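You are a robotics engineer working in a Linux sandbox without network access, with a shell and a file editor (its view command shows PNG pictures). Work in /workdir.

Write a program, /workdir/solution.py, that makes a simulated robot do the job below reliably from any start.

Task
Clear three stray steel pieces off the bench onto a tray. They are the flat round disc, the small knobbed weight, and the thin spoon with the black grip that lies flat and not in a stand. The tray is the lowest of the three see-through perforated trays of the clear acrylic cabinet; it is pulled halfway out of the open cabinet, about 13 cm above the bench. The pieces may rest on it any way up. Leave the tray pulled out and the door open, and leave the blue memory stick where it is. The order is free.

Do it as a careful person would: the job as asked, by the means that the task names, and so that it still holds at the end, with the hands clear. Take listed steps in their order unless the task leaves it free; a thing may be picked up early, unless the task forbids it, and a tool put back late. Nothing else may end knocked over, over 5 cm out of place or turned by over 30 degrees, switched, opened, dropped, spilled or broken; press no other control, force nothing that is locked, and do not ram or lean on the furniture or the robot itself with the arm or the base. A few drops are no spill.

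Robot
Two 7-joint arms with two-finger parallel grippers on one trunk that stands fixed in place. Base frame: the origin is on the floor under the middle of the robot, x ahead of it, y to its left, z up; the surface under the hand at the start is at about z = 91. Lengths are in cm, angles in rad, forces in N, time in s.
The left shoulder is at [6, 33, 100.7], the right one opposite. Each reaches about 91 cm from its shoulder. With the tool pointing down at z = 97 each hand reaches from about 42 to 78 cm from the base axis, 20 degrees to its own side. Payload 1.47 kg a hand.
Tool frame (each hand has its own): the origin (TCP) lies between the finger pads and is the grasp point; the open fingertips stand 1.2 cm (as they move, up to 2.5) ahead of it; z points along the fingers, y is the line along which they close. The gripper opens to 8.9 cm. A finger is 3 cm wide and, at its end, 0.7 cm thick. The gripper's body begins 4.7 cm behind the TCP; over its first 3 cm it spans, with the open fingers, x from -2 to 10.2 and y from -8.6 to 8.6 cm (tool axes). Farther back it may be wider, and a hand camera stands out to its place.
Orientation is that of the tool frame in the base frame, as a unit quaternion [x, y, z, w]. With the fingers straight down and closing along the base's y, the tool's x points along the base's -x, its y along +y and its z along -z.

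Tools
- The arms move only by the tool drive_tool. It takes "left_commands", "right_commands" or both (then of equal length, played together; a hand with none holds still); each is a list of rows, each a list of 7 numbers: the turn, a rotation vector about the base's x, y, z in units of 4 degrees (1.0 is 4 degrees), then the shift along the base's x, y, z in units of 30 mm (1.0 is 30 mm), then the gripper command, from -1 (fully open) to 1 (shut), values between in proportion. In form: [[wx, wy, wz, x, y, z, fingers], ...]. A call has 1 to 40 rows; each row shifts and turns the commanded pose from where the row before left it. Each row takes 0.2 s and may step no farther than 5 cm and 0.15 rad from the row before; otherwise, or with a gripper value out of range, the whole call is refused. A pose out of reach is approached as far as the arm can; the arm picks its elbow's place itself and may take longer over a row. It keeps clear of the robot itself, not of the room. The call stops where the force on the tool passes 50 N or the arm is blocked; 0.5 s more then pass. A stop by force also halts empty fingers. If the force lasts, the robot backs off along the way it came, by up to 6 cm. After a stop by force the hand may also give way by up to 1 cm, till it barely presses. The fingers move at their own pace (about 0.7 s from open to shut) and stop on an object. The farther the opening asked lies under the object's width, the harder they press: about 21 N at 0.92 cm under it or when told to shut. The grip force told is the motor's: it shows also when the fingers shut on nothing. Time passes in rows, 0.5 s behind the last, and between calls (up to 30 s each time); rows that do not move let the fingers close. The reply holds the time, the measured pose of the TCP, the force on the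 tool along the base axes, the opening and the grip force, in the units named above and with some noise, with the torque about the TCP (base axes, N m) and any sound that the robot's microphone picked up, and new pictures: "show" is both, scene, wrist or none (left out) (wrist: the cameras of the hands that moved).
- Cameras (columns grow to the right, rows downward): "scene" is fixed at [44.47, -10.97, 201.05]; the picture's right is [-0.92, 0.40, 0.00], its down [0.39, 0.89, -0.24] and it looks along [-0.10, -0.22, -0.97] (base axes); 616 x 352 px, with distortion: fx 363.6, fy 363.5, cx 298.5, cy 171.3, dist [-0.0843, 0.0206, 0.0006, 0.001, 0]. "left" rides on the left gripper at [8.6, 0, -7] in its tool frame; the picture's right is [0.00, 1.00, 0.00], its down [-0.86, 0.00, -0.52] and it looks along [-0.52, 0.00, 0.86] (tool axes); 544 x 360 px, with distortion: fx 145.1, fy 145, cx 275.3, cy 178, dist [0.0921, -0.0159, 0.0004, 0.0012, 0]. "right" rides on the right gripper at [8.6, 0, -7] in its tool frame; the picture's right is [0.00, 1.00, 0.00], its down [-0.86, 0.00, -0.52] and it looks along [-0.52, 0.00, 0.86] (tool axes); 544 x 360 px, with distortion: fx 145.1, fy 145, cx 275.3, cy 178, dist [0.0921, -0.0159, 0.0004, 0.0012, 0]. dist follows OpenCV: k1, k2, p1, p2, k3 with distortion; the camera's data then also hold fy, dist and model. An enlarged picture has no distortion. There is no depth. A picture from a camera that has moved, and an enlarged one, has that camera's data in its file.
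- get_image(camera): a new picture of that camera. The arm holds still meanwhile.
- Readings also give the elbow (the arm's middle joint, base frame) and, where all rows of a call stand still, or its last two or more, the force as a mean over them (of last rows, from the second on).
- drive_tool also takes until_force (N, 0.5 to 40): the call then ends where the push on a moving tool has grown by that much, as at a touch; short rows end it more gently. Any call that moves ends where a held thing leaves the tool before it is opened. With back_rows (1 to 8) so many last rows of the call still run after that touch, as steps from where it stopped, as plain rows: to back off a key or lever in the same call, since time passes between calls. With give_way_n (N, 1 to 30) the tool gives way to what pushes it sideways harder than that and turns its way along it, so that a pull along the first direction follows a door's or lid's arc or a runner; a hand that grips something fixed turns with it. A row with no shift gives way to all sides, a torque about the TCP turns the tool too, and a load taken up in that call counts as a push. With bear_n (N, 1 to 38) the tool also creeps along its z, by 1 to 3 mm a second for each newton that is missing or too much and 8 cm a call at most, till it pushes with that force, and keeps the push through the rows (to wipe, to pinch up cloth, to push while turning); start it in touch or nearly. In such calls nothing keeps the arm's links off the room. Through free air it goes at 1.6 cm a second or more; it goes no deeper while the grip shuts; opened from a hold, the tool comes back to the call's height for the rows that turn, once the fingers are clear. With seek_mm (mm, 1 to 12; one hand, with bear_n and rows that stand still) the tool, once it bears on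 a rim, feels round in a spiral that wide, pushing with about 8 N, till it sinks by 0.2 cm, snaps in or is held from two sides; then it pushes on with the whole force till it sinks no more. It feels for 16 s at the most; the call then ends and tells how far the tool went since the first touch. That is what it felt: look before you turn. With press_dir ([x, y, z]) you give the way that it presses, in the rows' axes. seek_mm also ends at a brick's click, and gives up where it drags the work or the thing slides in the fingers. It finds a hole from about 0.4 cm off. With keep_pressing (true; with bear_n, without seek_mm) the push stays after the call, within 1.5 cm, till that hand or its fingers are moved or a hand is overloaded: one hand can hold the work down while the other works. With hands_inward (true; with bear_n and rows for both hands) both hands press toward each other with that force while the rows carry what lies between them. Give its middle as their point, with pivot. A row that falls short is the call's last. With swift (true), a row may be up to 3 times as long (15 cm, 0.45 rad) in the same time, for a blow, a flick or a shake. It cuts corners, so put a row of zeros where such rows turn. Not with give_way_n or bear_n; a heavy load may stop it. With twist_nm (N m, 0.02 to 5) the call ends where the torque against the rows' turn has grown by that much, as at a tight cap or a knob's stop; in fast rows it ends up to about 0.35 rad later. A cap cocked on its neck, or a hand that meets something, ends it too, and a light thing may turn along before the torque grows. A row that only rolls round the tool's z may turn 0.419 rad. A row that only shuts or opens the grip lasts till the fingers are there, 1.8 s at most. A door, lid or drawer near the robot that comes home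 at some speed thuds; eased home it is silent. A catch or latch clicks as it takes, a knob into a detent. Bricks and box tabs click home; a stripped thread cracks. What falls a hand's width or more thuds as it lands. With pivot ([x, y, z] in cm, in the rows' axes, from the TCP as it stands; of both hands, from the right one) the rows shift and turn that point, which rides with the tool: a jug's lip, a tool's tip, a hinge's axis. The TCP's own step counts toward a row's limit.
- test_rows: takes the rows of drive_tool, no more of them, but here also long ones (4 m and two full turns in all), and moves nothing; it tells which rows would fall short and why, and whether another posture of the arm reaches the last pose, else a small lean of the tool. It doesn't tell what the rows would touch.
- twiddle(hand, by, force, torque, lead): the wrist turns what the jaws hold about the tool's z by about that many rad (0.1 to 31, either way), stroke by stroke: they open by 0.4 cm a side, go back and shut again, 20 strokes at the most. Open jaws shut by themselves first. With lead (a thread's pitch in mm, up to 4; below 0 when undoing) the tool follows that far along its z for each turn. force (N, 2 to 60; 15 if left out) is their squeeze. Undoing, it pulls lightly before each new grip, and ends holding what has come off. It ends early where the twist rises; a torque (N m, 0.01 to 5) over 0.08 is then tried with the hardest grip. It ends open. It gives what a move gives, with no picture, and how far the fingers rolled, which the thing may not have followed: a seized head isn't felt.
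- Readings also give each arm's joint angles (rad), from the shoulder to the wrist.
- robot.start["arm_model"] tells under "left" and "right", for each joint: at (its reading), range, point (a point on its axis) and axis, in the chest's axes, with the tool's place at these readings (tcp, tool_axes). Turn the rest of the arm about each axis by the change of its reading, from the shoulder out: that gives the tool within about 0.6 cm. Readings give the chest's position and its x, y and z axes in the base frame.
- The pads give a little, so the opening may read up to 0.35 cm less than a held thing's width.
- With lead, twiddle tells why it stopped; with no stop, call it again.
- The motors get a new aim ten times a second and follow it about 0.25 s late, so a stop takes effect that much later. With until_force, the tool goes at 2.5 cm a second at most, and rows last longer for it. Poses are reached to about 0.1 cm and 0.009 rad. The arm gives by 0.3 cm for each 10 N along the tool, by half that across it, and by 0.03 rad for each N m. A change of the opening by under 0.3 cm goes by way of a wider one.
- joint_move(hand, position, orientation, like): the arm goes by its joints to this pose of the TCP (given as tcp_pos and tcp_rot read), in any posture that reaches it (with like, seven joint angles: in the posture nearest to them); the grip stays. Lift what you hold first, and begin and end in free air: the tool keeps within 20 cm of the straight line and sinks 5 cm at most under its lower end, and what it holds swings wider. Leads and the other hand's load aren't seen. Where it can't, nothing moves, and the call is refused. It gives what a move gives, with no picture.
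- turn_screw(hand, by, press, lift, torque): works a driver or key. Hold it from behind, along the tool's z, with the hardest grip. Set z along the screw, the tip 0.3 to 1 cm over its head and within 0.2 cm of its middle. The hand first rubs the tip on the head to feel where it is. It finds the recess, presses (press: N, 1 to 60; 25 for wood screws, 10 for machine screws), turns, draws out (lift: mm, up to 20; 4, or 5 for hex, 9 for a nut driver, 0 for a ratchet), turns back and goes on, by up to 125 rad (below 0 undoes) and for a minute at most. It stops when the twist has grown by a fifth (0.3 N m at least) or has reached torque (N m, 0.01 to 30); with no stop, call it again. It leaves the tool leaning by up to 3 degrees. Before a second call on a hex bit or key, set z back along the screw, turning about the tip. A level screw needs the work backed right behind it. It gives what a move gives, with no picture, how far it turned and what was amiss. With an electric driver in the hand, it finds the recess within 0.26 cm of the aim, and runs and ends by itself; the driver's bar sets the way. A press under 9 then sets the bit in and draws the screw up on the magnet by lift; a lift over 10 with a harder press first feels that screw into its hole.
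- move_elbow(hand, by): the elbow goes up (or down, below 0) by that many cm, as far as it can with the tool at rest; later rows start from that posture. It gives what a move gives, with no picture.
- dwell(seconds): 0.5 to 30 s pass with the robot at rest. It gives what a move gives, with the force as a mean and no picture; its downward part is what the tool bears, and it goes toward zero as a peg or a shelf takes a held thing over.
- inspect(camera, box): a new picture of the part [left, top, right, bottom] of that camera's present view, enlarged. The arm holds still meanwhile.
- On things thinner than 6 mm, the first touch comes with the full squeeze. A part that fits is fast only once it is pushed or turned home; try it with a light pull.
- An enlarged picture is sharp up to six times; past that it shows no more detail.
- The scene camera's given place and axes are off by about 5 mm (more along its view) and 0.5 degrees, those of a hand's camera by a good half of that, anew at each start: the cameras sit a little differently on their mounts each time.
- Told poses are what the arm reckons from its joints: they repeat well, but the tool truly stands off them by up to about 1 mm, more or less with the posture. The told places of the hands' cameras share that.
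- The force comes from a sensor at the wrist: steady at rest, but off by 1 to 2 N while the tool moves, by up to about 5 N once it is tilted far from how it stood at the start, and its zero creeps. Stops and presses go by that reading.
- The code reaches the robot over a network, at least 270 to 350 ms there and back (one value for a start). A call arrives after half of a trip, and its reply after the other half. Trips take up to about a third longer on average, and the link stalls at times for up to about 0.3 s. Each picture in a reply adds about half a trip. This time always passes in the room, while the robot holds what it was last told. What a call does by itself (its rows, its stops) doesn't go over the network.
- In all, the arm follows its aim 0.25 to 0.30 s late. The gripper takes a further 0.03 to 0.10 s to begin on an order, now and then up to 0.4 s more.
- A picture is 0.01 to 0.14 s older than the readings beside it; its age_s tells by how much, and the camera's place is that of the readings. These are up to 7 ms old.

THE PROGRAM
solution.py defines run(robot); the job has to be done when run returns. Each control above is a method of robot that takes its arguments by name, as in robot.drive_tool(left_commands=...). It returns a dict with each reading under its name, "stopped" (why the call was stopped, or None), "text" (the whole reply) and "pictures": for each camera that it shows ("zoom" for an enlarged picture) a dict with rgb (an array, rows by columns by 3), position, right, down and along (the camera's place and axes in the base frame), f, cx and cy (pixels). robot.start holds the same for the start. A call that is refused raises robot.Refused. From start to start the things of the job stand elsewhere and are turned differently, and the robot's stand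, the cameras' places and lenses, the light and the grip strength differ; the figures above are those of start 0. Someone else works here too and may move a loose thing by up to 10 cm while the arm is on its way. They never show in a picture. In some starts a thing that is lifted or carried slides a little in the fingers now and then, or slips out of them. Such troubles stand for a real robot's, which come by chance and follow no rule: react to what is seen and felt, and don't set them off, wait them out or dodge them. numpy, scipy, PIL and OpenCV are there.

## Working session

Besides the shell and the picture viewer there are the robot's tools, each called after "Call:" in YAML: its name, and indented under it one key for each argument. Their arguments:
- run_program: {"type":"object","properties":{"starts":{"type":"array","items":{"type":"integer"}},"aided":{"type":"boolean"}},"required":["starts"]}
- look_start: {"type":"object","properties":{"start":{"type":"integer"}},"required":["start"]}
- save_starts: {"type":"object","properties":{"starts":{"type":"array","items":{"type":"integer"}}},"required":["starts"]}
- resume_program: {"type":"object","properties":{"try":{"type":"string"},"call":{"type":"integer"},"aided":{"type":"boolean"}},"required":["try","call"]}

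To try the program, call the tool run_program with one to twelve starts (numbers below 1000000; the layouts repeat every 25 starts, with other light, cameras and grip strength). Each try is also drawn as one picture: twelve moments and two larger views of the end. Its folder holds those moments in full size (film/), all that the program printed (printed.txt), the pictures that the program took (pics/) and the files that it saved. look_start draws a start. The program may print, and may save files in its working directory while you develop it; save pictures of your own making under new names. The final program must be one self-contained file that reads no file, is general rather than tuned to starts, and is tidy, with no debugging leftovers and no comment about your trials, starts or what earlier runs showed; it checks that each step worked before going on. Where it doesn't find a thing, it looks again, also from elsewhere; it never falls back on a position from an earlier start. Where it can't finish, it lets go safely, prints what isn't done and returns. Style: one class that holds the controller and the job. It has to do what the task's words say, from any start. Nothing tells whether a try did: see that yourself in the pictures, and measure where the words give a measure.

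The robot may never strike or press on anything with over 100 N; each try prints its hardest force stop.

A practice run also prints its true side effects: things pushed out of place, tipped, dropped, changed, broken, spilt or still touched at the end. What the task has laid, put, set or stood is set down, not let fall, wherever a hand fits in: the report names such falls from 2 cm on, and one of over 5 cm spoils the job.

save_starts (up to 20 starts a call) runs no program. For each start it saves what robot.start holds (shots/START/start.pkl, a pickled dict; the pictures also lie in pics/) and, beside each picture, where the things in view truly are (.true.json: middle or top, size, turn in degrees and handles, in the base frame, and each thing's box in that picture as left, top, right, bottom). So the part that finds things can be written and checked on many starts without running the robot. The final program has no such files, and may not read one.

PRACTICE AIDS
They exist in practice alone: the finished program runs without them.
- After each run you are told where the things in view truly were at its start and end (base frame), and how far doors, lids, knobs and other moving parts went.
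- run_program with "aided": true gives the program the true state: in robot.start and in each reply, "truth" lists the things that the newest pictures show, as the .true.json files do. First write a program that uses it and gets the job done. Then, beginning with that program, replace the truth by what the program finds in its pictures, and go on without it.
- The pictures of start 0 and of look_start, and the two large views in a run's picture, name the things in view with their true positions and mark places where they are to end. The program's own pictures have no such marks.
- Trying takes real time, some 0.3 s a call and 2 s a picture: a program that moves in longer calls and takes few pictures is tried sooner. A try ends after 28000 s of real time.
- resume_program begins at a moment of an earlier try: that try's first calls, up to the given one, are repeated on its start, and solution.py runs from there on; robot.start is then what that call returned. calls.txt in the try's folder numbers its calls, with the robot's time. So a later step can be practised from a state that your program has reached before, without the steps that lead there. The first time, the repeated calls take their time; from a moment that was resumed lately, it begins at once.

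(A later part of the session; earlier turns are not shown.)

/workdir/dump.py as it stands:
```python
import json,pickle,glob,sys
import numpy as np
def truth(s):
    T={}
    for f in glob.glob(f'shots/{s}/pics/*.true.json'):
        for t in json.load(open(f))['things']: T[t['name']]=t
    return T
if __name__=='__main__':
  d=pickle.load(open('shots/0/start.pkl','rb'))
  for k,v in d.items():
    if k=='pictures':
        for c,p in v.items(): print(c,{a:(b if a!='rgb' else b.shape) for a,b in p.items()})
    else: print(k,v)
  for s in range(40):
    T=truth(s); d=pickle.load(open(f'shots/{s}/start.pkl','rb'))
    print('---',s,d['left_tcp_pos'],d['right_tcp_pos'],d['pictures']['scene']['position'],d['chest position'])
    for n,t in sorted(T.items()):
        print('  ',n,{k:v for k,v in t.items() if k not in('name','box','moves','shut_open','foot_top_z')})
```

```bash
cd /workdir; cat > dump2.py <<'E'
from dump import *
for s in range(40):
    T=truth(s); d=pickle.load(open(f'shots/{s}/start.pkl','rb'))
    sh=T['lower acrylic shelf']; c=np.array(sh['top'][:2]); yaw=np.radians(sh['yaw']-90)
    u=np.array([np.cos(yaw),np.sin(yaw)]); v=np.array([u[1],-u[0]])
    def loc(p): p=np.array(p[:2])-c; return '(%5.1f %5.1f)'%(p@u,p@v)
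    o=f"{s:2d} shelf {sh['top']} {sh['yaw']}"
    for n in ['powder spoon','steel check weight','steel sample disc','blue memory stick']:
        if n in T: o+=f" | {n.split()[-1]} {T[n]['centre'][:2]} {loc(T[n]['centre'])}"+(f" {T[n]['yaw']}" if 'spoon' in n else '')
    print(o, [n for n in T if n.split()[-1] not in ('spoon','weight','disc','stick','shelf','door','tray')])
    if s in(0,1): print(loc(T['acrylic cabinet door']['pivot']),loc(T['acrylic cabinet door']['handles'][0]))
for s in range(40):
    d=pickle.load(open(f'shots/{s}/start.pkl','rb')); p=d['pictures']['scene']
    print(s,d['left_tcp_pos'],d['right_tcp_pos'],p['position'],p['along'],p['f'],p['rgb'].shape,d['pictures']['left']['f'],d['pictures']['right']['f'],d['pictures']['right']['dist'],d['pictures']['right']['model'])
E
python3 dump2.py
python3 - <<'E'
from PIL import Image
import pickle
for k in range(3):
    W=Image.new('RGB',(616*3,352*3))
    for i in range(9):
        s=k*9+i
        d=pickle.load(open(f'/workdir/shots/{s}/start.pkl','rb'))
        W.paste(Image.fromarray(d['pictures']['scene']['rgb']),(616*(i%3),352*(i//3)))
    W.save(f'/tmp/m{k}.png')
E
```

```text
 0 shelf [52.2, -64.1, 104.2] -139.0 | spoon [35.4, -39.6] ( 29.5   3.4) 46.0 | weight [47.3, -45.9] ( 17.0   8.2) | disc [53.2, -13.2] ( 37.8  34.1) []
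(  1.6 -18.8) ( 37.4 -26.4)
 1 shelf [87.2, -3.4, 104.2] -94.0 | spoon [58.0, 2.0] ( 29.5   3.3) 91.0 | weight [68.4, 0.9] ( 19.1   3.0) | disc [49.9, 16.6] ( 38.6  17.3) []
(  1.6 -18.9) ( 37.3 -26.5)
 2 shelf [82.2, -8.4, 104.2] -94.0 | spoon [53.0, -3.0] ( 29.5   3.3) 91.0 | weight [66.4, 2.9] ( 16.5  10.2) | disc [50.7, 10.0] ( 32.7  16.2) []
 3 shelf [52.2, -71.2, 104.2] -139.0 | spoon [35.3, -46.7] ( 29.6   3.3) 46.0 | weight [62.2, -47.1] ( 11.6  23.4) | disc [73.3, -23.9] ( 21.9  47.0) []
 4 shelf [87.2, -3.4, 104.2] -94.0 | spoon [58.0, 2.0] ( 29.5   3.3) 91.0 | weight [68.8, 4.8] ( 18.9   6.9) | disc [58.0, 26.6] ( 31.2  27.9) []
 5 shelf [87.2, -3.4, 104.2] -94.0 | spoon [58.0, 2.0] ( 29.5   3.3) 91.0 | weight [53.2, 25.8] ( 36.0  26.8) | disc [64.7, 36.1] ( 25.2  37.8) []
 6 shelf [87.2, -8.4, 104.2] -94.0 | spoon [58.0, -3.0] ( 29.5   3.3) 91.0 | weight [73.4, -2.3] ( 14.2   5.1) | disc [69.6, 15.1] ( 19.2  22.2) []
 7 shelf [87.2, -3.4, 104.2] -94.0 | spoon [58.0, 2.0] ( 29.5   3.3) 91.0 | weight [49.6, 31.7] ( 40.0  32.4) | disc [65.6, 32.1] ( 24.0  33.9) []
 8 shelf [82.2, -8.4, 104.2] -94.0 | spoon [53.0, -3.0] ( 29.5   3.3) 91.0 | weight [44.3, 23.0] ( 40.0  28.7) | disc [61.2, 13.4] ( 22.5  20.3) []
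 9 shelf [67.2, -18.4, 104.2] -94.0 | spoon [38.0, -13.0] ( 29.5   3.3) 91.0 | weight [36.7, 14.1] ( 32.7  30.3) | disc [53.0, 3.9] ( 15.7  21.3) | stick [53.0, 12.8] ( 16.3  30.1) []
10 shelf [62.2, -23.4, 104.2] -94.0 | spoon [33.0, -18.0] ( 29.5   3.3) 91.0 | weight [22.8, 16.5] ( 42.1  37.1) | disc [51.5, 0.0] ( 12.3  22.6) | stick [48.0, 7.8] ( 16.3  30.1) []
11 shelf [72.2, -23.4, 104.2] -94.0 | spoon [43.0, -18.0] ( 29.5   3.3) 91.0 | weight [49.6, -2.2] ( 24.0  19.6) | disc [60.0, -2.8] ( 13.6  19.7) | stick [58.0, 7.8] ( 16.3  30.1) []
12 shelf [82.2, -13.4, 104.2] -94.0 | spoon [53.0, -8.0] ( 29.5   3.3) 91.0 | weight [59.5, 19.6] ( 24.9  31.3) | disc [46.3, 36.1] ( 39.3  46.9) []
13 shelf [87.2, -13.4, 104.2] -94.0 | spoon [58.0, -8.0] ( 29.5   3.3) 91.0 | weight [49.5, -2.5] ( 38.4   8.2) | disc [59.2, 21.8] ( 30.4  33.2) []
14 shelf [72.2, -23.4, 104.2] -94.0 | spoon [43.0, -18.0] ( 29.5   3.3) 91.0 | weight [54.3, -19.9] ( 18.1   2.2) | disc [67.7, 1.0] (  6.2  24.0) | stick [58.0, 7.8] ( 16.3  30.1) []
15 shelf [95.9, 20.4, 104.2] -49.0 | spoon [71.4, 3.6] ( 29.5   3.4) 136.0 | weight [73.1, 27.0] ( 12.9  19.9) | disc [70.3, 41.9] (  5.2  33.0) []
16 shelf [87.2, -3.4, 104.2] -94.0 | spoon [58.0, 2.0] ( 29.5   3.3) 91.0 | weight [51.3, 10.7] ( 36.8  11.6) | disc [66.1, 18.2] ( 22.6  20.1) []
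17 shelf [55.8, -60.6, 104.2] -139.0 | spoon [38.9, -36.1] ( 29.6   3.3) 46.0 | weight [60.0, -3.9] ( 40.0  40.4) | disc [71.6, 2.4] ( 37.2  53.3) []
18 shelf [67.2, -18.4, 104.2] -94.0 | spoon [38.0, -13.0] ( 29.5   3.3) 91.0 | weight [60.8, 3.4] (  7.9  21.3) | disc [29.0, 22.2] ( 40.9  37.8) | stick [53.0, 12.8] ( 16.3  30.1) []
19 shelf [87.2, -8.4, 104.2] -94.0 | spoon [58.0, -3.0] ( 29.5   3.3) 91.0 | weight [71.0, 31.2] ( 18.9  38.4) | disc [50.2, 5.1] ( 37.9  10.9) []
20 shelf [87.2, -8.4, 104.2] -94.0 | spoon [58.0, -3.0] ( 29.5   3.3) 91.0 | weight [72.6, 13.8] ( 16.1  21.1) | disc [47.8, 22.0] ( 41.4  27.6) []
21 shelf [55.8, -60.6, 104.2] -139.0 | spoon [38.9, -36.1] ( 29.6   3.3) 46.0 | weight [56.4, -42.3] ( 13.4  12.5) | disc [79.3, -27.2] (  9.8  39.6) []
22 shelf [87.2, -8.4, 104.2] -94.0 | spoon [58.0, -3.0] ( 29.5   3.3) 91.0 | weight [66.9, -4.8] ( 20.5   2.2) | disc [51.3, 20.7] ( 37.8  26.5) []
23 shelf [87.2, -13.4, 104.2] -94.0 | spoon [58.0, -8.0] ( 29.5   3.3) 91.0 | weight [59.5, 25.6] ( 30.4  37.0) | disc [57.1, 10.1] ( 31.7  21.3) []
24 shelf [52.2, -64.1, 104.2] -139.0 | spoon [35.4, -39.6] ( 29.5   3.4) 46.0 | weight [41.9, -39.0] ( 25.7   8.7) | disc [77.9, -23.6] ( 13.7  46.0) []
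25 shelf [52.2, -64.1, 104.2] -139.0 | spoon [35.4, -39.6] ( 29.5   3.4) 46.0 | weight [47.3, -45.9] ( 17.0   8.2) | disc [53.2, -13.2] ( 37.8  34.1) []
26 shelf [87.2, -3.4, 104.2] -94.0 | spoon [58.0, 2.0] ( 29.5   3.3) 91.0 | weight [68.4, 0.9] ( 19.1   3.0) | disc [49.9, 16.6] ( 38.6  17.3) []
27 shelf [82.2, -8.4, 104.2] -94.0 | spoon [53.0, -3.0] ( 29.5   3.3) 91.0 | weight [66.4, 2.9] ( 16.5  10.2) | disc [50.7, 10.0] ( 32.7  16.2) []
28 shelf [52.2, -71.2, 104.2] -139.0 | spoon [35.4, -46.7] ( 29.5   3.4) 46.0 | weight [62.2, -47.1] ( 11.6  23.4) | disc [73.3, -23.9] ( 21.9  47.0) []
29 shelf [87.2, -3.4, 104.2] -94.0 | spoon [58.0, 2.0] ( 29.5   3.3) 91.0 | weight [68.8, 4.8] ( 18.9   6.9) | disc [58.0, 26.6] ( 31.2  27.9) []
30 shelf [87.2, -3.4, 104.2] -94.0 | spoon [58.0, 2.0] ( 29.5   3.3) 91.0 | weight [53.2, 25.8] ( 36.0  26.8) | disc [64.7, 36.1] ( 25.2  37.8) []
31 shelf [87.2, -8.4, 104.2] -94.0 | spoon [58.0, -3.0] ( 29.5   3.3) 91.0 | weight [73.4, -2.3] ( 14.2   5.1) | disc [69.6, 15.1] ( 19.2  22.2) []
32 shelf [87.2, -3.4, 104.2] -94.0 | spoon [58.0, 2.0] ( 29.5   3.3) 91.0 | weight [49.6, 31.7] ( 40.0  32.4) | disc [65.6, 32.1] ( 24.0  33.9) []
33 shelf [82.2, -8.4, 104.2] -94.0 | spoon [53.0, -3.0] ( 29.5   3.3) 91.0 | weight [44.3, 23.0] ( 40.0  28.7) | disc [61.2, 13.4] ( 22.5  20.3) []
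34 shelf [67.2, -18.4, 104.2] -94.0 | spoon [38.0, -13.0] ( 29.5   3.3) 91.0 | weight [36.7, 14.1] ( 32.7  30.3) | disc [53.0, 3.9] ( 15.7  21.3) | stick [53.0, 12.8] ( 16.3  30.1) []
35 shelf [62.2, -23.4, 104.2] -94.0 | spoon [33.0, -18.0] ( 29.5   3.3) 91.0 | weight [22.8, 16.5] ( 42.1  37.1) | disc [51.5, 0.0] ( 12.3  22.6) | stick [48.0, 7.8] ( 16.3  30.1) []
36 shelf [72.2, -23.4, 104.2] -94.0 | spoon [43.0, -18.0] ( 29.5   3.3) 91.0 | weight [49.6, -2.2] ( 24.0  19.6) | disc [60.0, -2.8] ( 13.6  19.7) | stick [58.0, 7.8] ( 16.3  30.1) []
37 shelf [82.2, -13.4, 104.2] -94.0 | spoon [53.0, -8.0] ( 29.5   3.3) 91.0 | weight [59.5, 19.6] ( 24.9  31.3) | disc [46.3, 36.1] ( 39.3  46.9) []
38 shelf [87.2, -13.4, 104.2] -94.0 | spoon [58.0, -8.0] ( 29.5   3.3) 91.0 | weight [49.5, -2.5] ( 38.4   8.2) | disc [59.2, 21.8] ( 30.4  33.2) []
39 shelf [72.2, -23.4, 104.2] -94.0 | spoon [43.0, -18.0] ( 29.5   3.3) 91.0 | weight [54.3, -19.9] ( 18.1   2.2) | disc [67.7, 1.0] (  6.2  24.0) | stick [58.0, 7.8] ( 16.3  30.1) []
0 [32.0, -2.06, 123.29] [34.91, -41.34, 127.4] [ 44.47 -10.97 201.05] [-0.0962 -0.2206 -0.9706] 363.6 (352, 616, 3) 145.1 145.1 [ 0.0921 -0.0159  0.0004  0.0012  0.    ] radial
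1 [33.94, 19.49, 127.32] [29.94, -11.36, 128.96] [ 81.41  -2.92 200.82] [-0.2672  0.0346 -0.963 ] 386.0 (352, 616, 3) 145.1 145.1 [ 0.0921 -0.0159  0.0004  0.0012  0.    ] radial
2 [34.53, 18.47, 127.37] [28.84, -13.94, 127.75] [ 36.91  14.74 231.93] [ 0.1263 -0.1458 -0.9812] 449.4 (352, 616, 3) 145.1 145.1 [ 0.0921 -0.0159  0.0004  0.0012  0.    ] radial
3 [31.48, -6.07, 120.23] [29.23, -39.51, 124.9] [ 79.24 -21.12 202.37] [-0.3003 -0.1764 -0.9374] 400.2 (352, 616, 3) 145.1 145.1 [ 0.0921 -0.0159  0.0004  0.0012  0.    ] radial
4 [34.81, 17.95, 122.33] [37.72, -10.55, 120.21] [ 72.68  18.93 200.54] [-0.205  -0.1813 -0.9618] 449.4 (352, 616, 3) 145.1 145.1 [ 0.0921 -0.0159  0.0004  0.0012  0.    ] radial
5 [27.75, 16.02, 130.76] [30.65, -9.32, 126.65] [ 69.87  14.79 206.41] [-0.1896 -0.1105 -0.9756] 426.5 (352, 616, 3) 145.1 145.1 [ 0.0921 -0.0159  0.0004  0.0012  0.    ] radial
6 [34.76, 18.0, 120.22] [28.05, -15.53, 130.54] [ 50.6  -12.54 200.26] [ 0.0982  0.1201 -0.9879] 449.4 (352, 616, 3) 145.1 145.1 [ 0.0921 -0.0159  0.0004  0.0012  0.    ] radial
7 [28.16, 15.14, 127.75] [37.87, -10.08, 120.21] [ 58.55  31.55 201.72] [-0.0414 -0.2342 -0.9713] 449.4 (352, 616, 3) 145.1 145.1 [ 0.0921 -0.0159  0.0004  0.0012  0.    ] radial
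8 [35.9, 15.64, 122.52] [35.98, -15.35, 124.83] [ 85.34  25.82 194.58] [-0.3574 -0.3147 -0.8793] 449.4 (352, 616, 3) 145.1 145.1 [ 0.0921 -0.0159  0.0004  0.0012  0.    ] radial
9 [37.85, 10.14, 120.21] [35.46, -16.67, 120.2] [ 59.7  -10.96 201.18] [-0.1949  0.0624 -0.9788] 423.3 (352, 616, 3) 145.1 145.1 [ 0.0921 -0.0159  0.0004  0.0012  0.    ] radial
10 [30.67, 9.12, 128.42] [25.09, -19.97, 132.27] [ 28.34 -11.96 202.73] [ 0.1216 -0.0035 -0.9926] 364.7 (352, 616, 3) 145.1 145.1 [ 0.0921 -0.0159  0.0004  0.0012  0.    ] radial
11 [38.13, 8.91, 120.2] [29.62, -25.63, 125.12] [ 49.32  -1.44 199.97] [-0.0603 -0.14   -0.9883] 449.4 (352, 616, 3) 145.1 145.1 [ 0.0921 -0.0159  0.0004  0.0012  0.    ] radial
12 [29.18, 13.2, 129.83] [36.67, -13.67, 124.88] [ 69.65  36.9  203.99] [-0.2069 -0.3107 -0.9277] 449.4 (352, 616, 3) 145.1 145.1 [ 0.0921 -0.0159  0.0004  0.0012  0.    ] radial
13 [35.16, 17.25, 124.98] [34.96, -17.55, 126.04] [ 78.3  -18.35 201.19] [-0.24    0.1694 -0.9559] 373.7 (352, 616, 3) 145.1 145.1 [ 0.0921 -0.0159  0.0004  0.0012  0.    ] radial
14 [46.24, 2.45, 123.62] [25.05, -20.01, 130.52] [ 66.1   10.84 195.45] [-0.1914 -0.2821 -0.9401] 437.2 (352, 616, 3) 145.1 145.1 [ 0.0921 -0.0159  0.0004  0.0012  0.    ] radial
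15 [32.19, 22.3, 125.89] [31.55, -5.74, 124.26] [ 63.71  41.04 205.46] [-0.0175 -0.2389 -0.9709] 426.7 (352, 616, 3) 145.1 145.1 [ 0.0921 -0.0159  0.0004  0.0012  0.    ] radial
16 [28.89, 13.79, 127.67] [29.81, -11.75, 127.03] [ 65.26 -12.93 200.24] [-0.1019  0.2212 -0.9699] 449.4 (352, 616, 3) 145.1 145.1 [ 0.0921 -0.0159  0.0004  0.0012  0.    ] radial
17 [32.01, -1.46, 120.21] [22.02, -32.38, 129.34] [ 47.55 -10.15 208.75] [-0.0607 -0.1243 -0.9904] 335.4 (352, 616, 3) 145.1 145.1 [ 0.0921 -0.0159  0.0004  0.0012  0.    ] radial
18 [30.97, 8.17, 127.75] [33.65, -20.09, 125.57] [ 54.5   14.42 205.53] [-0.1462 -0.2312 -0.9619] 449.4 (352, 616, 3) 145.1 145.1 [ 0.0921 -0.0159  0.0004  0.0012  0.    ] radial
19 [35.9, 15.63, 125.48] [30.66, -9.21, 126.11] [ 88.24 -16.02 201.89] [-0.3221  0.2035 -0.9246] 449.4 (352, 616, 3) 145.1 145.1 [ 0.0921 -0.0159  0.0004  0.0012  0.    ] radial
20 [29.22, 13.03, 129.16] [29.39, -12.78, 129.07] [ 83.19 -17.95 202.11] [-0.3115  0.1627 -0.9362] 366.3 (352, 616, 3) 145.1 145.1 [ 0.0921 -0.0159  0.0004  0.0012  0.    ] radial
21 [32.02, -0.77, 120.24] [23.89, -31.01, 131.1] [ 81.7  -47.9  200.48] [-0.3564  0.1405 -0.9237] 400.9 (352, 616, 3) 145.1 145.1 [ 0.0921 -0.0159  0.0004  0.0012  0.    ] radial
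22 [30.42, 9.99, 125.75] [35.94, -15.51, 120.19] [ 53.74  11.52 202.71] [ 0.0222 -0.0947 -0.9953] 449.4 (352, 616, 3) 145.1 145.1 [ 0.0921 -0.0159  0.0004  0.0012  0.    ] radial
23 [35.31, 16.99, 125.33] [36.82, -13.31, 123.27] [ 72.58  10.38 203.27] [-0.1491 -0.1658 -0.9748] 449.4 (352, 616, 3) 145.1 145.1 [ 0.0921 -0.0159  0.0004  0.0012  0.    ] radial
24 [31.96, -2.45, 120.22] [31.86, -37.41, 129.01] [ 74.22 -10.65 201.04] [-0.2884 -0.2023 -0.9359] 371.9 (352, 616, 3) 145.1 145.1 [ 0.0921 -0.0159  0.0004  0.0012  0.    ] radial
25 [31.77, -4.15, 120.22] [31.16, -34.22, 124.34] [ 78.65  -2.45 230.29] [-0.2961 -0.2113 -0.9315] 449.4 (352, 616, 3) 145.1 145.1 [ 0.0921 -0.0159  0.0004  0.0012  0.    ] radial
26 [36.17, 14.95, 124.95] [29.38, -12.86, 131.03] [ 57.67   3.34 202.12] [-0.0252 -0.0297 -0.9992] 364.1 (352, 616, 3) 145.1 145.1 [ 0.0921 -0.0159  0.0004  0.0012  0.    ] radial
27 [36.35, 14.58, 125.32] [29.55, -12.41, 128.65] [ 29.93 -12.12 193.52] [ 0.315   0.178  -0.9323] 449.4 (352, 616, 3) 145.1 145.1 [ 0.0921 -0.0159  0.0004  0.0012  0.    ] radial
28 [32.07, -0.75, 120.13] [33.74, -39.88, 124.97] [ 63.27 -60.06 208.25] [-0.132   0.2206 -0.9664] 449.4 (352, 616, 3) 145.1 145.1 [ 0.0921 -0.0159  0.0004  0.0012  0.    ] radial
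29 [35.74, 16.02, 120.2] [30.82, -8.67, 128.74] [ 72.78   8.02 202.44] [-0.195   0.0053 -0.9808] 371.4 (352, 616, 3) 145.1 145.1 [ 0.0921 -0.0159  0.0004  0.0012  0.    ] radial
30 [34.81, 17.77, 124.09] [31.1, -7.83, 126.01] [ 78.04  43.22 198.37] [-0.1909 -0.3631 -0.912 ] 398.2 (352, 616, 3) 145.1 145.1 [ 0.0921 -0.0159  0.0004  0.0012  0.    ] radial
31 [36.18, 15.08, 124.24] [29.64, -12.18, 128.78] [ 52.41  16.73 197.8 ] [ 0.0655 -0.2246 -0.9722] 449.4 (352, 616, 3) 145.1 145.1 [ 0.0921 -0.0159  0.0004  0.0012  0.    ] radial
32 [32.47, 21.77, 124.19] [30.88, -8.46, 127.26] [ 62.98  -9.1  202.55] [-0.0883  0.1955 -0.9767] 449.4 (352, 616, 3) 145.1 145.1 [ 0.0921 -0.0159  0.0004  0.0012  0.    ] radial
33 [35.46, 16.68, 125.73] [30.02, -11.08, 127.63] [ 64.88  15.24 200.05] [-0.1013 -0.2299 -0.9679] 449.4 (352, 616, 3) 145.1 145.1 [ 0.0921 -0.0159  0.0004  0.0012  0.    ] radial
34 [37.96, 9.82, 122.62] [26.99, -17.27, 129.96] [ 28.17 -29.18 197.39] [ 0.2106  0.2489 -0.9453] 449.4 (352, 616, 3) 145.1 145.1 [ 0.0921 -0.0159  0.0004  0.0012  0.    ] radial
35 [45.9, 5.67, 123.89] [33.74, -19.86, 123.01] [ 54.95 -28.27 201.69] [-0.135   0.2073 -0.9689] 449.4 (352, 616, 3) 145.1 145.1 [ 0.0921 -0.0159  0.0004  0.0012  0.    ] radial
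36 [37.87, 9.79, 122.43] [27.01, -17.24, 129.13] [ 41.63   7.27 197.7 ] [ 0.0219 -0.2662 -0.9637] 449.4 (352, 616, 3) 145.1 145.1 [ 0.0921 -0.0159  0.0004  0.0012  0.    ] radial
37 [28.63, 14.39, 130.84] [37.74, -10.42, 120.17] [ 81.61  22.8  205.89] [-0.3233 -0.183  -0.9285] 449.4 (352, 616, 3) 145.1 145.1 [ 0.0921 -0.0159  0.0004  0.0012  0.    ] radial
38 [36.03, 15.34, 125.18] [36.11, -15.28, 123.21] [ 83.33  21.17 198.45] [-0.3069 -0.2634 -0.9146] 449.4 (352, 616, 3) 145.1 145.1 [ 0.0921 -0.0159  0.0004  0.0012  0.    ] radial
39 [45.96, 5.38, 123.23] [30.15, -25.0, 128.97] [ 40.07  13.91 194.13] [ 0.0705 -0.3646 -0.9285] 449.4 (352, 616, 3) 145.1 145.1 [ 0.0921 -0.0159  0.0004  0.0012  0.    ] radial
```

View /tmp/m0.png

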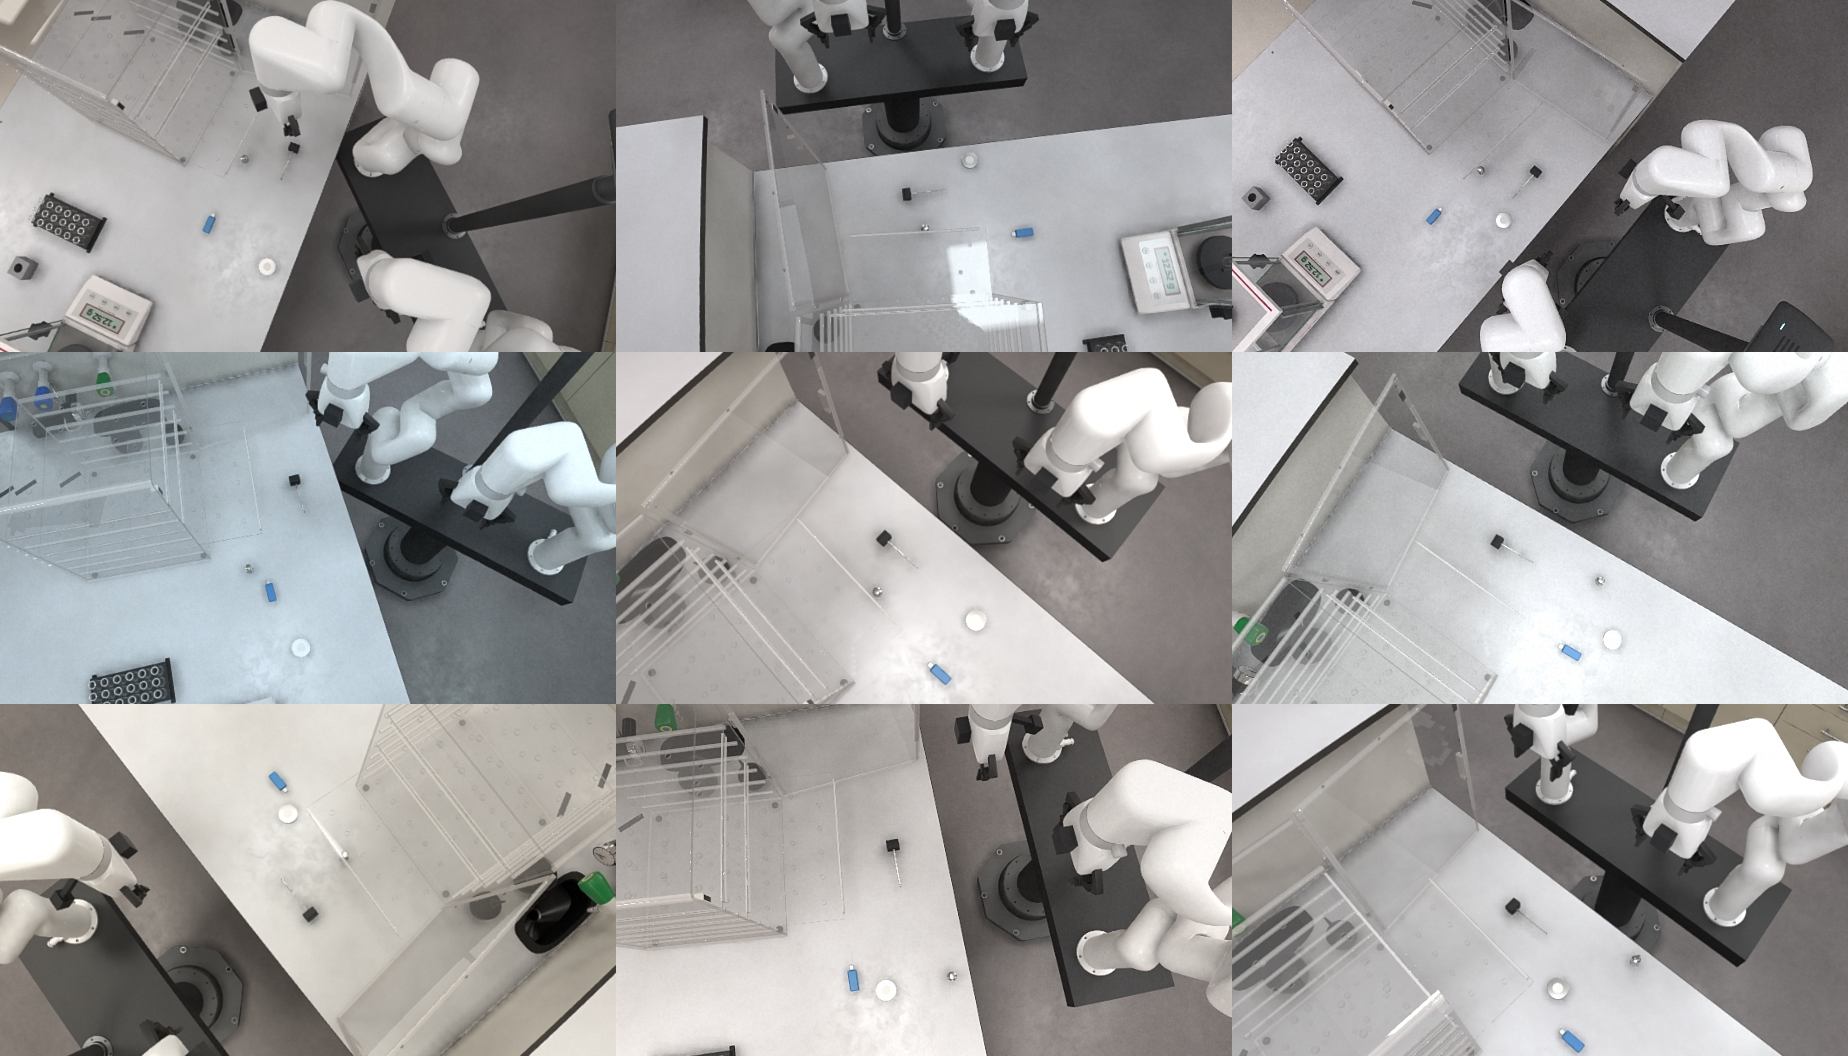

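View /tmp/m1.png

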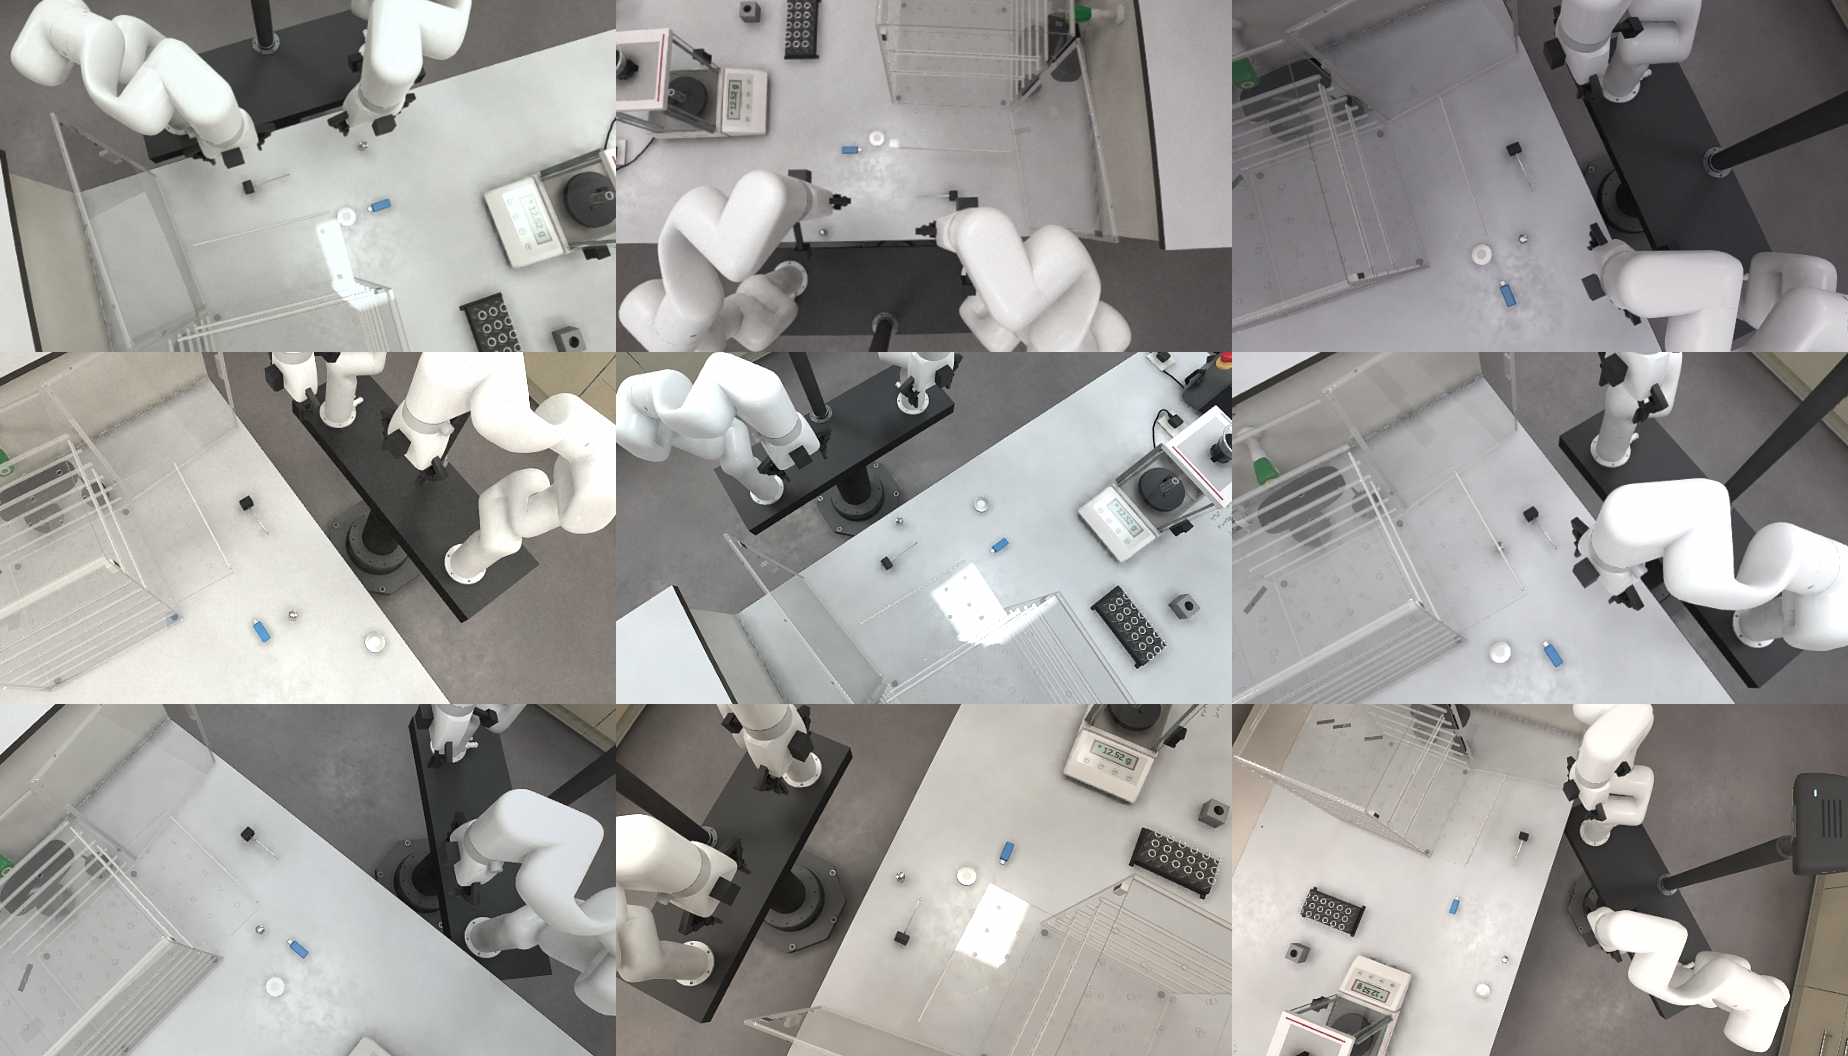

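```bash
cd /workdir; cat > solution.py <<'E'
import pickle, numpy as np
def run(robot):
    out=[]
    print(robot.start.get('truth'))
    W,H=616,352
    for j in range(3):
        for i in range(3):
            r=robot.inspect(camera='scene',box=[int(i*W/3),int(j*H/3),int((i+1)*W/3),int((j+1)*H/3)])
            p=r['pictures']['zoom']
            print({k:(v if k!='rgb' else v.shape) for k,v in p.items()}, r.get('t'), list(r.keys()))
            out.append(p)
    print(r['text'])
    r=robot.inspect(camera='left',box=[150,150,400,330])
    p=r['pictures']['zoom']
    print({k:(v if k!='rgb' else v.shape) for k,v in p.items()}, r.get('t'))
    r=robot.inspect(camera='scene',box=[250,150,350,250])
    p=r['pictures']['zoom']
    print({k:(v if k!='rgb' else v.shape) for k,v in p.items()}, r.get('t'))
    r=robot.test_rows(left_commands=[[0,0,0,10,0,-5,0],[0,0,0,10,0,0,0]])
    print(r)
    for g in (-0.5,0,0.5,1):
        r=robot.drive_tool(left_commands=[[0,0,0,0,0,0,g]],show='wrist')
        print(r['text'])
    print({k:v for k,v in r.items() if k not in ('pictures','text')})
    pickle.dump(out,open('zooms.pkl','wb'))
E
```

```text
(no output)
```

Call:
run_program:
  starts: [1]
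  aided: true

```text
start 1: the program ran to its end; ended at 13 s after 16 calls; force stops 0; side effects: none; picture: runs/003_start1/film.png
truly, at the start (base frame, cm): powder spoon middle [58.0, 2.0, 92.4], turned 91.0 degrees; lower acrylic shelf top [87.2, -3.4, 104.2], turned -94.0 degrees; steel sample disc middle [49.9, 16.6, 91.4], turned 96.0 degrees; steel check weight middle [68.4, 0.9, 93.0], turned -132.0 degrees; acrylic cabinet door middle [65.5, -23.9, 116.3], turned to 100.0 degrees (shut 0.0, open 100.0)
truly, at the end (base frame, cm): powder spoon middle [58.0, 2.0, 92.4], turned 91.0 degrees; lower acrylic shelf top [87.2, -3.4, 104.2], turned -94.0 degrees; steel sample disc middle [49.9, 16.6, 91.4], turned 96.0 degrees; steel check weight middle [68.4, 0.9, 93.0], turned -132.0 degrees; acrylic cabinet door middle [65.5, -23.9, 116.3], turned to 100.0 degrees (shut 0.0, open 100.0)
truly, parts that move: acrylic cabinet door turns from 0 (shut) to 100 (open) degrees: 100 at the start, 100 to 100 on the way, 100 at the end

left_tcp_pos: [33.94, 19.5, 127.32]
left_tcp_rot: [0.0, 1.0, -0.001, -0.001]
left_ft_force: [0.1, -0.3, 0.4]
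left_mean force: [0.17, -0.15, 0.39]
left_moment: [0.06, 0.02, -0.01]
left_gripper_width: 0.0
left_grip_force: 22.7
left_joint angles: [0.859, -0.332, -0.269, 1.435, -0.094, 2.026, -2.58]
left_elbow: [4.01, 37.51, 130.09]
right_tcp_pos: [29.94, -11.36, 128.96]
right_tcp_rot: [0.001, 1.0, 0.001, 0.0]
right_ft_force: [-0.1, 0.1, -0.2]
right_mean force: [0.03, 0.02, -0.18]
right_moment: [-0.01, -0.02, -0.01]
right_gripper_width: 8.88
right_grip_force: 0.1
right_joint angles: [0.728, -0.234, 0.005, 1.306, 0.002, 2.07, -2.407]
right_elbow: [4.71, -34.09, 130.38]
left joints allow a turn about the tool's z of: [0.524, -5.934]
chest position: [0.0, 0.0, 100.71]
chest axes: [[1.0, 0.0, 0.0], [0.0, 1.0, 0.0], [0.0, 0.0, 1.0]]
{'stopped': None, 't': 12.2, 'left_tcp_pos': [33.94, 19.5, 127.32], 'left_tcp_rot': [0.0, 1.0, -0.001, -0.001], 'left_ft_force': [0.1, -0.3, 0.4], 'left_mean force': [0.17, -0.15, 0.39], 'left_moment': [0.06, 0.02, -0.01], 'left_gripper_width': 0.0, 'left_grip_force': 22.7, 'left_joint angles': [0.859, -0.332, -0.269, 1.435, -0.094, 2.026, -2.58], 'left_elbow': [4.01, 37.51, 130.09], 'right_tcp_pos': [29.94, -11.36, 128.96], 'right_tcp_rot': [0.001, 1.0, 0.001, 0.0], 'right_ft_force': [-0.1, 0.1, -0.2], 'right_mean force': [0.03, 0.02, -0.18], 'right_moment': [-0.01, -0.02, -0.01], 'right_gripper_width': 8.88, 'right_grip_force': 0.1, 'right_joint angles': [0.728, -0.234, 0.005, 1.306, 0.002, 2.07, -2.407], 'right_elbow': [4.71, -34.09, 130.38], "left joints allow a turn about the tool's z of": [0.524, -5.934], 'chest position': [0.0, 0.0, 100.71], 'chest axes': [[1.0, 0.0, 0.0], [0.0, 1.0, 0.0], [0.0, 0.0, 1.0]], 'truth': [{'name': 'powder spoon', 'centre': [58.0, 2.0, 92.4], 'size': [2.8, 3.2, 12.4], 'yaw': 91.0, 'tilt': 90, 'foot_top_z': [91.0, 93.8]}, {'name':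 'lower acrylic shelf', 'top': [87.2, -3.4, 104.2], 'size': [32.0, 31.0], 'yaw': -94.0}, {'name': 'steel sample disc', 'centre': [49.9, 16.6, 91.4], 'size': [5.0, 5.0, 0.8], 'yaw': 96.0, 'tilt': 0, 'foot_top_z': [91.0, 91.8]}, {'name': 'steel check weight', 'centre': [68.4, 0.9, 93.0], 'size': [2.2, 2.2, 4.0], 'yaw': -132.0, 'tilt': 0, 'foot_top_z': [91.0, 95.0]}, {'name': 'acrylic cabinet door', 'centre': [65.5, -23.9, 116.3], 'handles': [[48.1, -27.2, 117.2]], 'moves': 'turns', 'axis': [0.0, 0.0, 1.0], 'pivot': [84.3, -22.1, 91.0], 'now': 100.0, 'shut_open': [0.0, 100.0]}]}
```

```bash
cd /workdir; ls -R runs | head -70; cut -c1-700 runs/003_start1/printed.txt | head -60; cat runs/003_start1/calls.txt
```

```text
runs:
003_start1

runs/003_start1:
calls.txt
film
film.png
pics
printed.txt
solution.py
zooms.pkl

runs/003_start1/film:
00_0s.png
01_0s.png
02_5s.png
03_5s.png
04_5s.png
05_5s.png
06_11s.png
07_11s.png
08_11s.png
09_11s.png
10_13s.png
11_13s.png

runs/003_start1/pics:
000_left.json
000_left.png
000_right.json
000_right.png
000_scene.json
000_scene.png
001_zoom.json
001_zoom.png
002_zoom.json
002_zoom.png
003_zoom.json
003_zoom.png
004_zoom.json
004_zoom.png
005_zoom.json
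005_zoom.png
006_zoom.json
006_zoom.png
007_zoom.json
007_zoom.png
008_zoom.json
008_zoom.png
009_zoom.json
009_zoom.png
010_zoom.json
010_zoom.png
012_zoom.json
012_zoom.png
014_left.json
014_left.png
015_left.json
015_left.png
016_left.json
016_left.png
018_left.json
018_left.png
[{'name': 'powder spoon', 'centre': [58.0, 2.0, 92.4], 'size': [2.8, 3.2, 12.4], 'yaw': 91.0, 'tilt': 90, 'foot_top_z': [91.0, 93.8]}, {'name': 'lower acrylic shelf', 'top': [87.2, -3.4, 104.2], 'size': [32.0, 31.0], 'yaw': -94.0}, {'name': 'steel sample disc', 'centre': [49.9, 16.6, 91.4], 'size': [5.0, 5.0, 0.8], 'yaw': 96.0, 'tilt': 0, 'foot_top_z': [91.0, 91.8]}, {'name': 'steel check weight', 'centre': [68.4, 0.9, 93.0], 'size': [2.2, 2.2, 4.0], 'yaw': -132.0, 'tilt': 0, 'foot_top_z': [91.0, 95.0]}, {'name': 'acrylic cabinet door', 'centre': [65.5, -23.9, 116.3], 'handles': [[48.1, -27.2, 117.2]], 'moves': 'turns', 'axis': [0.0, 0.0, 1.0], 'pivot': [84.3, -22.1, 91.0], 'now': 100.0, 'sh
{'position': array([ 81.41,  -2.92, 200.82]), 'right': array([0.1284, 0.9917, 0.    ]), 'down': array([ 0.955 , -0.1237, -0.2695]), 'along': array([-0.2672,  0.0346, -0.963 ]), 'f': 1060.3, 'cx': 874.8, 'cy': 502.6, 'age_s': 0.095, 'rgb': (353, 616, 3)} None ['stopped', 'text', '2.75 times; it has an f, cx and cy of its own', 'truth', 'pictures']
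{'position': array([ 81.41,  -2.92, 200.82]), 'right': array([0.1284, 0.9917, 0.    ]), 'down': array([ 0.955 , -0.1237, -0.2695]), 'along': array([-0.2672,  0.0346, -0.963 ]), 'f': 1125.4, 'cx': 281.3, 'cy': 511.4, 'age_s': 0.101, 'rgb': (353, 616, 3)} None ['stopped', 'text', '2.92 times; it has an f, cx and cy of its own', 'truth', 'pictures']
{'position': array([ 81.41,  -2.92, 200.82]), 'right': array([0.1284, 0.9917, 0.    ]), 'down': array([ 0.955 , -0.1237, -0.2695]), 'along': array([-0.2672,  0.0346, -0.963 ]), 'f': 1052.8, 'cx': -306.5, 'cy': 500.5, 'age_s': 0.116, 'rgb': (353, 616, 3)} None ['stopped', 'text', '2.73 times; it has an f, cx and cy of its own', 'truth', 'pictures']
{'position': array([ 81.41,  -2.92, 200.82]), 'right': array([0.1284, 0.9917, 0.    ]), 'down': array([ 0.955 , -0.1237, -0.2695]), 'along': array([-0.2672,  0.0346, -0.963 ]), 'f': 1078.6, 'cx': 878.7, 'cy': 164.5, 'age_s': 0.089, 'rgb': (353, 616, 3)} None ['stopped', 'text', '2.79 times; it has an f, cx and cy of its own', 'truth', 'pictures']
{'position': array([ 81.41,  -2.92, 200.82]), 'right': array([0.1284, 0.9917, 0.    ]), 'down': array([ 0.955 , -0.1237, -0.2695]), 'along': array([-0.2672,  0.0346, -0.963 ]), 'f': 1150.4, 'cx': 280.8, 'cy': 163.8, 'age_s': 0.095, 'rgb': (353, 616, 3)} None ['stopped', 'text', '2.98 times; it has an f, cx and cy of its own', 'truth', 'pictures']
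{'position': array([ 81.41,  -2.92, 200.82]), 'right': array([0.1284, 0.9917, 0.    ]), 'down': array([ 0.955 , -0.1237, -0.2695]), 'along': array([-0.2672,  0.0346, -0.963 ]), 'f': 1070.1, 'cx': -311.1, 'cy': 164.6, 'age_s': 0.09, 'rgb': (353, 616, 3)} None ['stopped', 'text', '2.77 times; it has an f, cx and cy of its own', 'truth', 'pictures']
{'position': array([ 81.41,  -2.92, 200.82]), 'right': array([0.1284, 0.9917, 0.    ]), 'down': array([ 0.955 , -0.1237, -0.2695]), 'along': array([-0.2672,  0.0346, -0.963 ]), 'f': 1055.0, 'cx': 871.9, 'cy': -172.8, 'age_s': 0.106, 'rgb': (353, 616, 3)} None ['stopped', 'text', '2.73 times; it has an f, cx and cy of its own', 'truth', 'pictures']
{'position': array([ 81.41,  -2.92, 200.82]), 'right': array([0.1284, 0.9917, 0.    ]), 'down': array([ 0.955 , -0.1237, -0.2695]), 'along': array([-0.2672,  0.0346, -0.963 ]), 'f': 1114.8, 'cx': 281.5, 'cy': -181.5, 'age_s': 0.102, 'rgb': (353, 616, 3)} None ['stopped', 'text', '2.89 times; it has an f, cx and cy of its own', 'truth', 'pictures']
{'position': array([ 81.41,  -2.92, 200.82]), 'right': array([0.1284, 0.9917, 0.    ]), 'down': array([ 0.955 , -0.1237, -0.2695]), 'along': array([-0.2672,  0.0346, -0.963 ]), 'f': 1053.6, 'cx': -307.0, 'cy': -172.5, 'age_s': 0.108, 'rgb': (353, 616, 3)} None ['stopped', 'text', '2.73 times; it has an f, cx and cy of its own', 'truth', 'pictures']
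2.73 times; it has an f, cx and cy of its own
{'position': array([ 25.25,  19.47, 134.35]), 'right': array([-6.e-04,  1.e+00, -7.e-04]), 'down': array([0.8565, 0.0009, 0.5162]), 'along': array([ 5.162e-01, -3.000e-04, -8.565e-01]), 'f': 306.8, 'cx': 273.1, 'cy': 58.9, 'age_s': 0.089, 'rgb': (358, 544, 3)} None
{'position': array([ 81.41,  -2.92, 200.82]), 'right': array([0.1284, 0.9917, 0.    ]), 'down': array([ 0.955 , -0.1237, -0.2695]), 'along': array([-0.2672,  0.0346, -0.963 ]), 'f': 1356.1, 'cx': 302.6, 'cy': 75.1, 'age_s': 0.089, 'rgb': (353, 616, 3)} None
{'stopped': None, 'text': 'left hand would fall short: row 2 (row 2: the arm is stretched; short by 28.1 cm and 0.0 rad; no clear posture reaches the last pose from here)', 'left hand would fall short': 'row 2 (row 2: the arm is stretched; short by 28.1 cm and 0.0 rad; no clear posture reaches the last pose from here)', 'truth': [{'name': 'powder spoon', 'centre': [58.0, 2.0, 92.4], 'size': [2.8, 3.2, 12.4], 'yaw': 91.0, 'tilt': 90, 'foot_top_z': [91.0, 93.8]}, {'name': 'lower acrylic shelf', 'top': [87.2, -3.4, 104.2], 'size': [32.0, 31.0], 'yaw': -94.0}, {'name': 'steel sample disc', 'centre': [49.9, 16.6, 91.4], 'size': [5.0, 5.0, 0.8], 'yaw': 96.0, 'tilt': 0, 'foot_top_z': [91.0, 91.8]},
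t: 7.4
left_tcp_pos: [33.94, 19.5, 127.32]
left_tcp_rot: [0.0, 1.0, -0.001, -0.001]
left_ft_force: [0.2, -0.2, 0.1]
left_mean force: [0.26, -0.11, 0.12]
left_moment: [0.02, 0.03, -0.01]
left_gripper_width: 6.67
left_grip_force: 0.1
left_joint angles: [0.859, -0.332, -0.269, 1.435, -0.094, 2.026, -2.58]
left_elbow: [4.01, 37.51, 130.09]
right_tcp_pos: [29.94, -11.36, 128.96]
right_tcp_rot: [0.001, 1.0, 0.001, 0.0]
right_ft_force: [0.0, -0.2, -0.1]
right_mean force: [0.07, -0.02, -0.17]
right_moment: [0.02, 0.01, 0.0]
right_gripper_width: 8.88
right_grip_force: 0.1
right_joint angles: [0.728, -0.234, 0.005, 1.306, 0.002, 2.07, -2.407]
right_elbow: [4.71, -34.09, 130.38]
left joints allow a turn about the tool's z of: [0.524, -5.934]
chest position: [0.0, 0.0, 100.71]
chest axes: [[1.0, 0.0, 0.0], [0.0, 1.0, 0.0], [0.0, 0.0, 1.0]]
t: 8.9
left_tcp_pos: [33.94, 19.49, 127.32]
left_tcp_rot: [0.0, 1.0, -0.001, -0.001]
left_ft_force: [0.1, 0.0, 0.2]
left_mean force: [0.22, -0.08, 0.19]
left_moment: [0.01, 0.02, -0.01]
left_gripper_width: 4.4
left_grip_force: 0.0
left_joint angles: [0.859, -0.332, -0.269, 1.435, -0.094, 2.026, -2.58]
left_elbow: [4.01, 37.51, 130.09]
right_tcp_pos: [29.94, -11.36, 128.96]
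right_tcp_rot: [0.001, 1.0, 0.001, 0.0]
right_ft_force: [0.2, 0.1, -0.2]
right_mean force: [0.13, 0.04, 0.0]
right_moment: [-0.02, 0.03, 0.0]
right_gripper_width: 8.88
right_grip_force: 0.0
right_joint angles: [0.728, -0.234, 0.005, 1.306, 0.002, 2.07, -2.407]
right_elbow: [4.71, -34.09, 130.38]
left joints allow a turn about the tool's z of: [0.524, -5.934]
chest position: [0.0, 0.0, 100.71]
chest axes: [[1.0, 0.0, 0.0], [0.0, 1.0, 0.0], [0.0, 0.0, 1.0]]
t: 10.6
left_tcp_pos: [33.94, 19.5, 127.32]
1 0.2 s inspect
2 0.8 s inspect
3 1.3 s inspect
4 1.9 s inspect
5 2.4 s inspect
6 2.9 s inspect
7 3.5 s inspect
8 4.0 s inspect
9 4.5 s inspect
10 5.1 s inspect
11 5.6 s inspect
12 6.1 s test_rows
13 7.4 s drive_tool
14 8.9 s drive_tool
15 10.6 s drive_tool
16 12.2 s drive_tool
```

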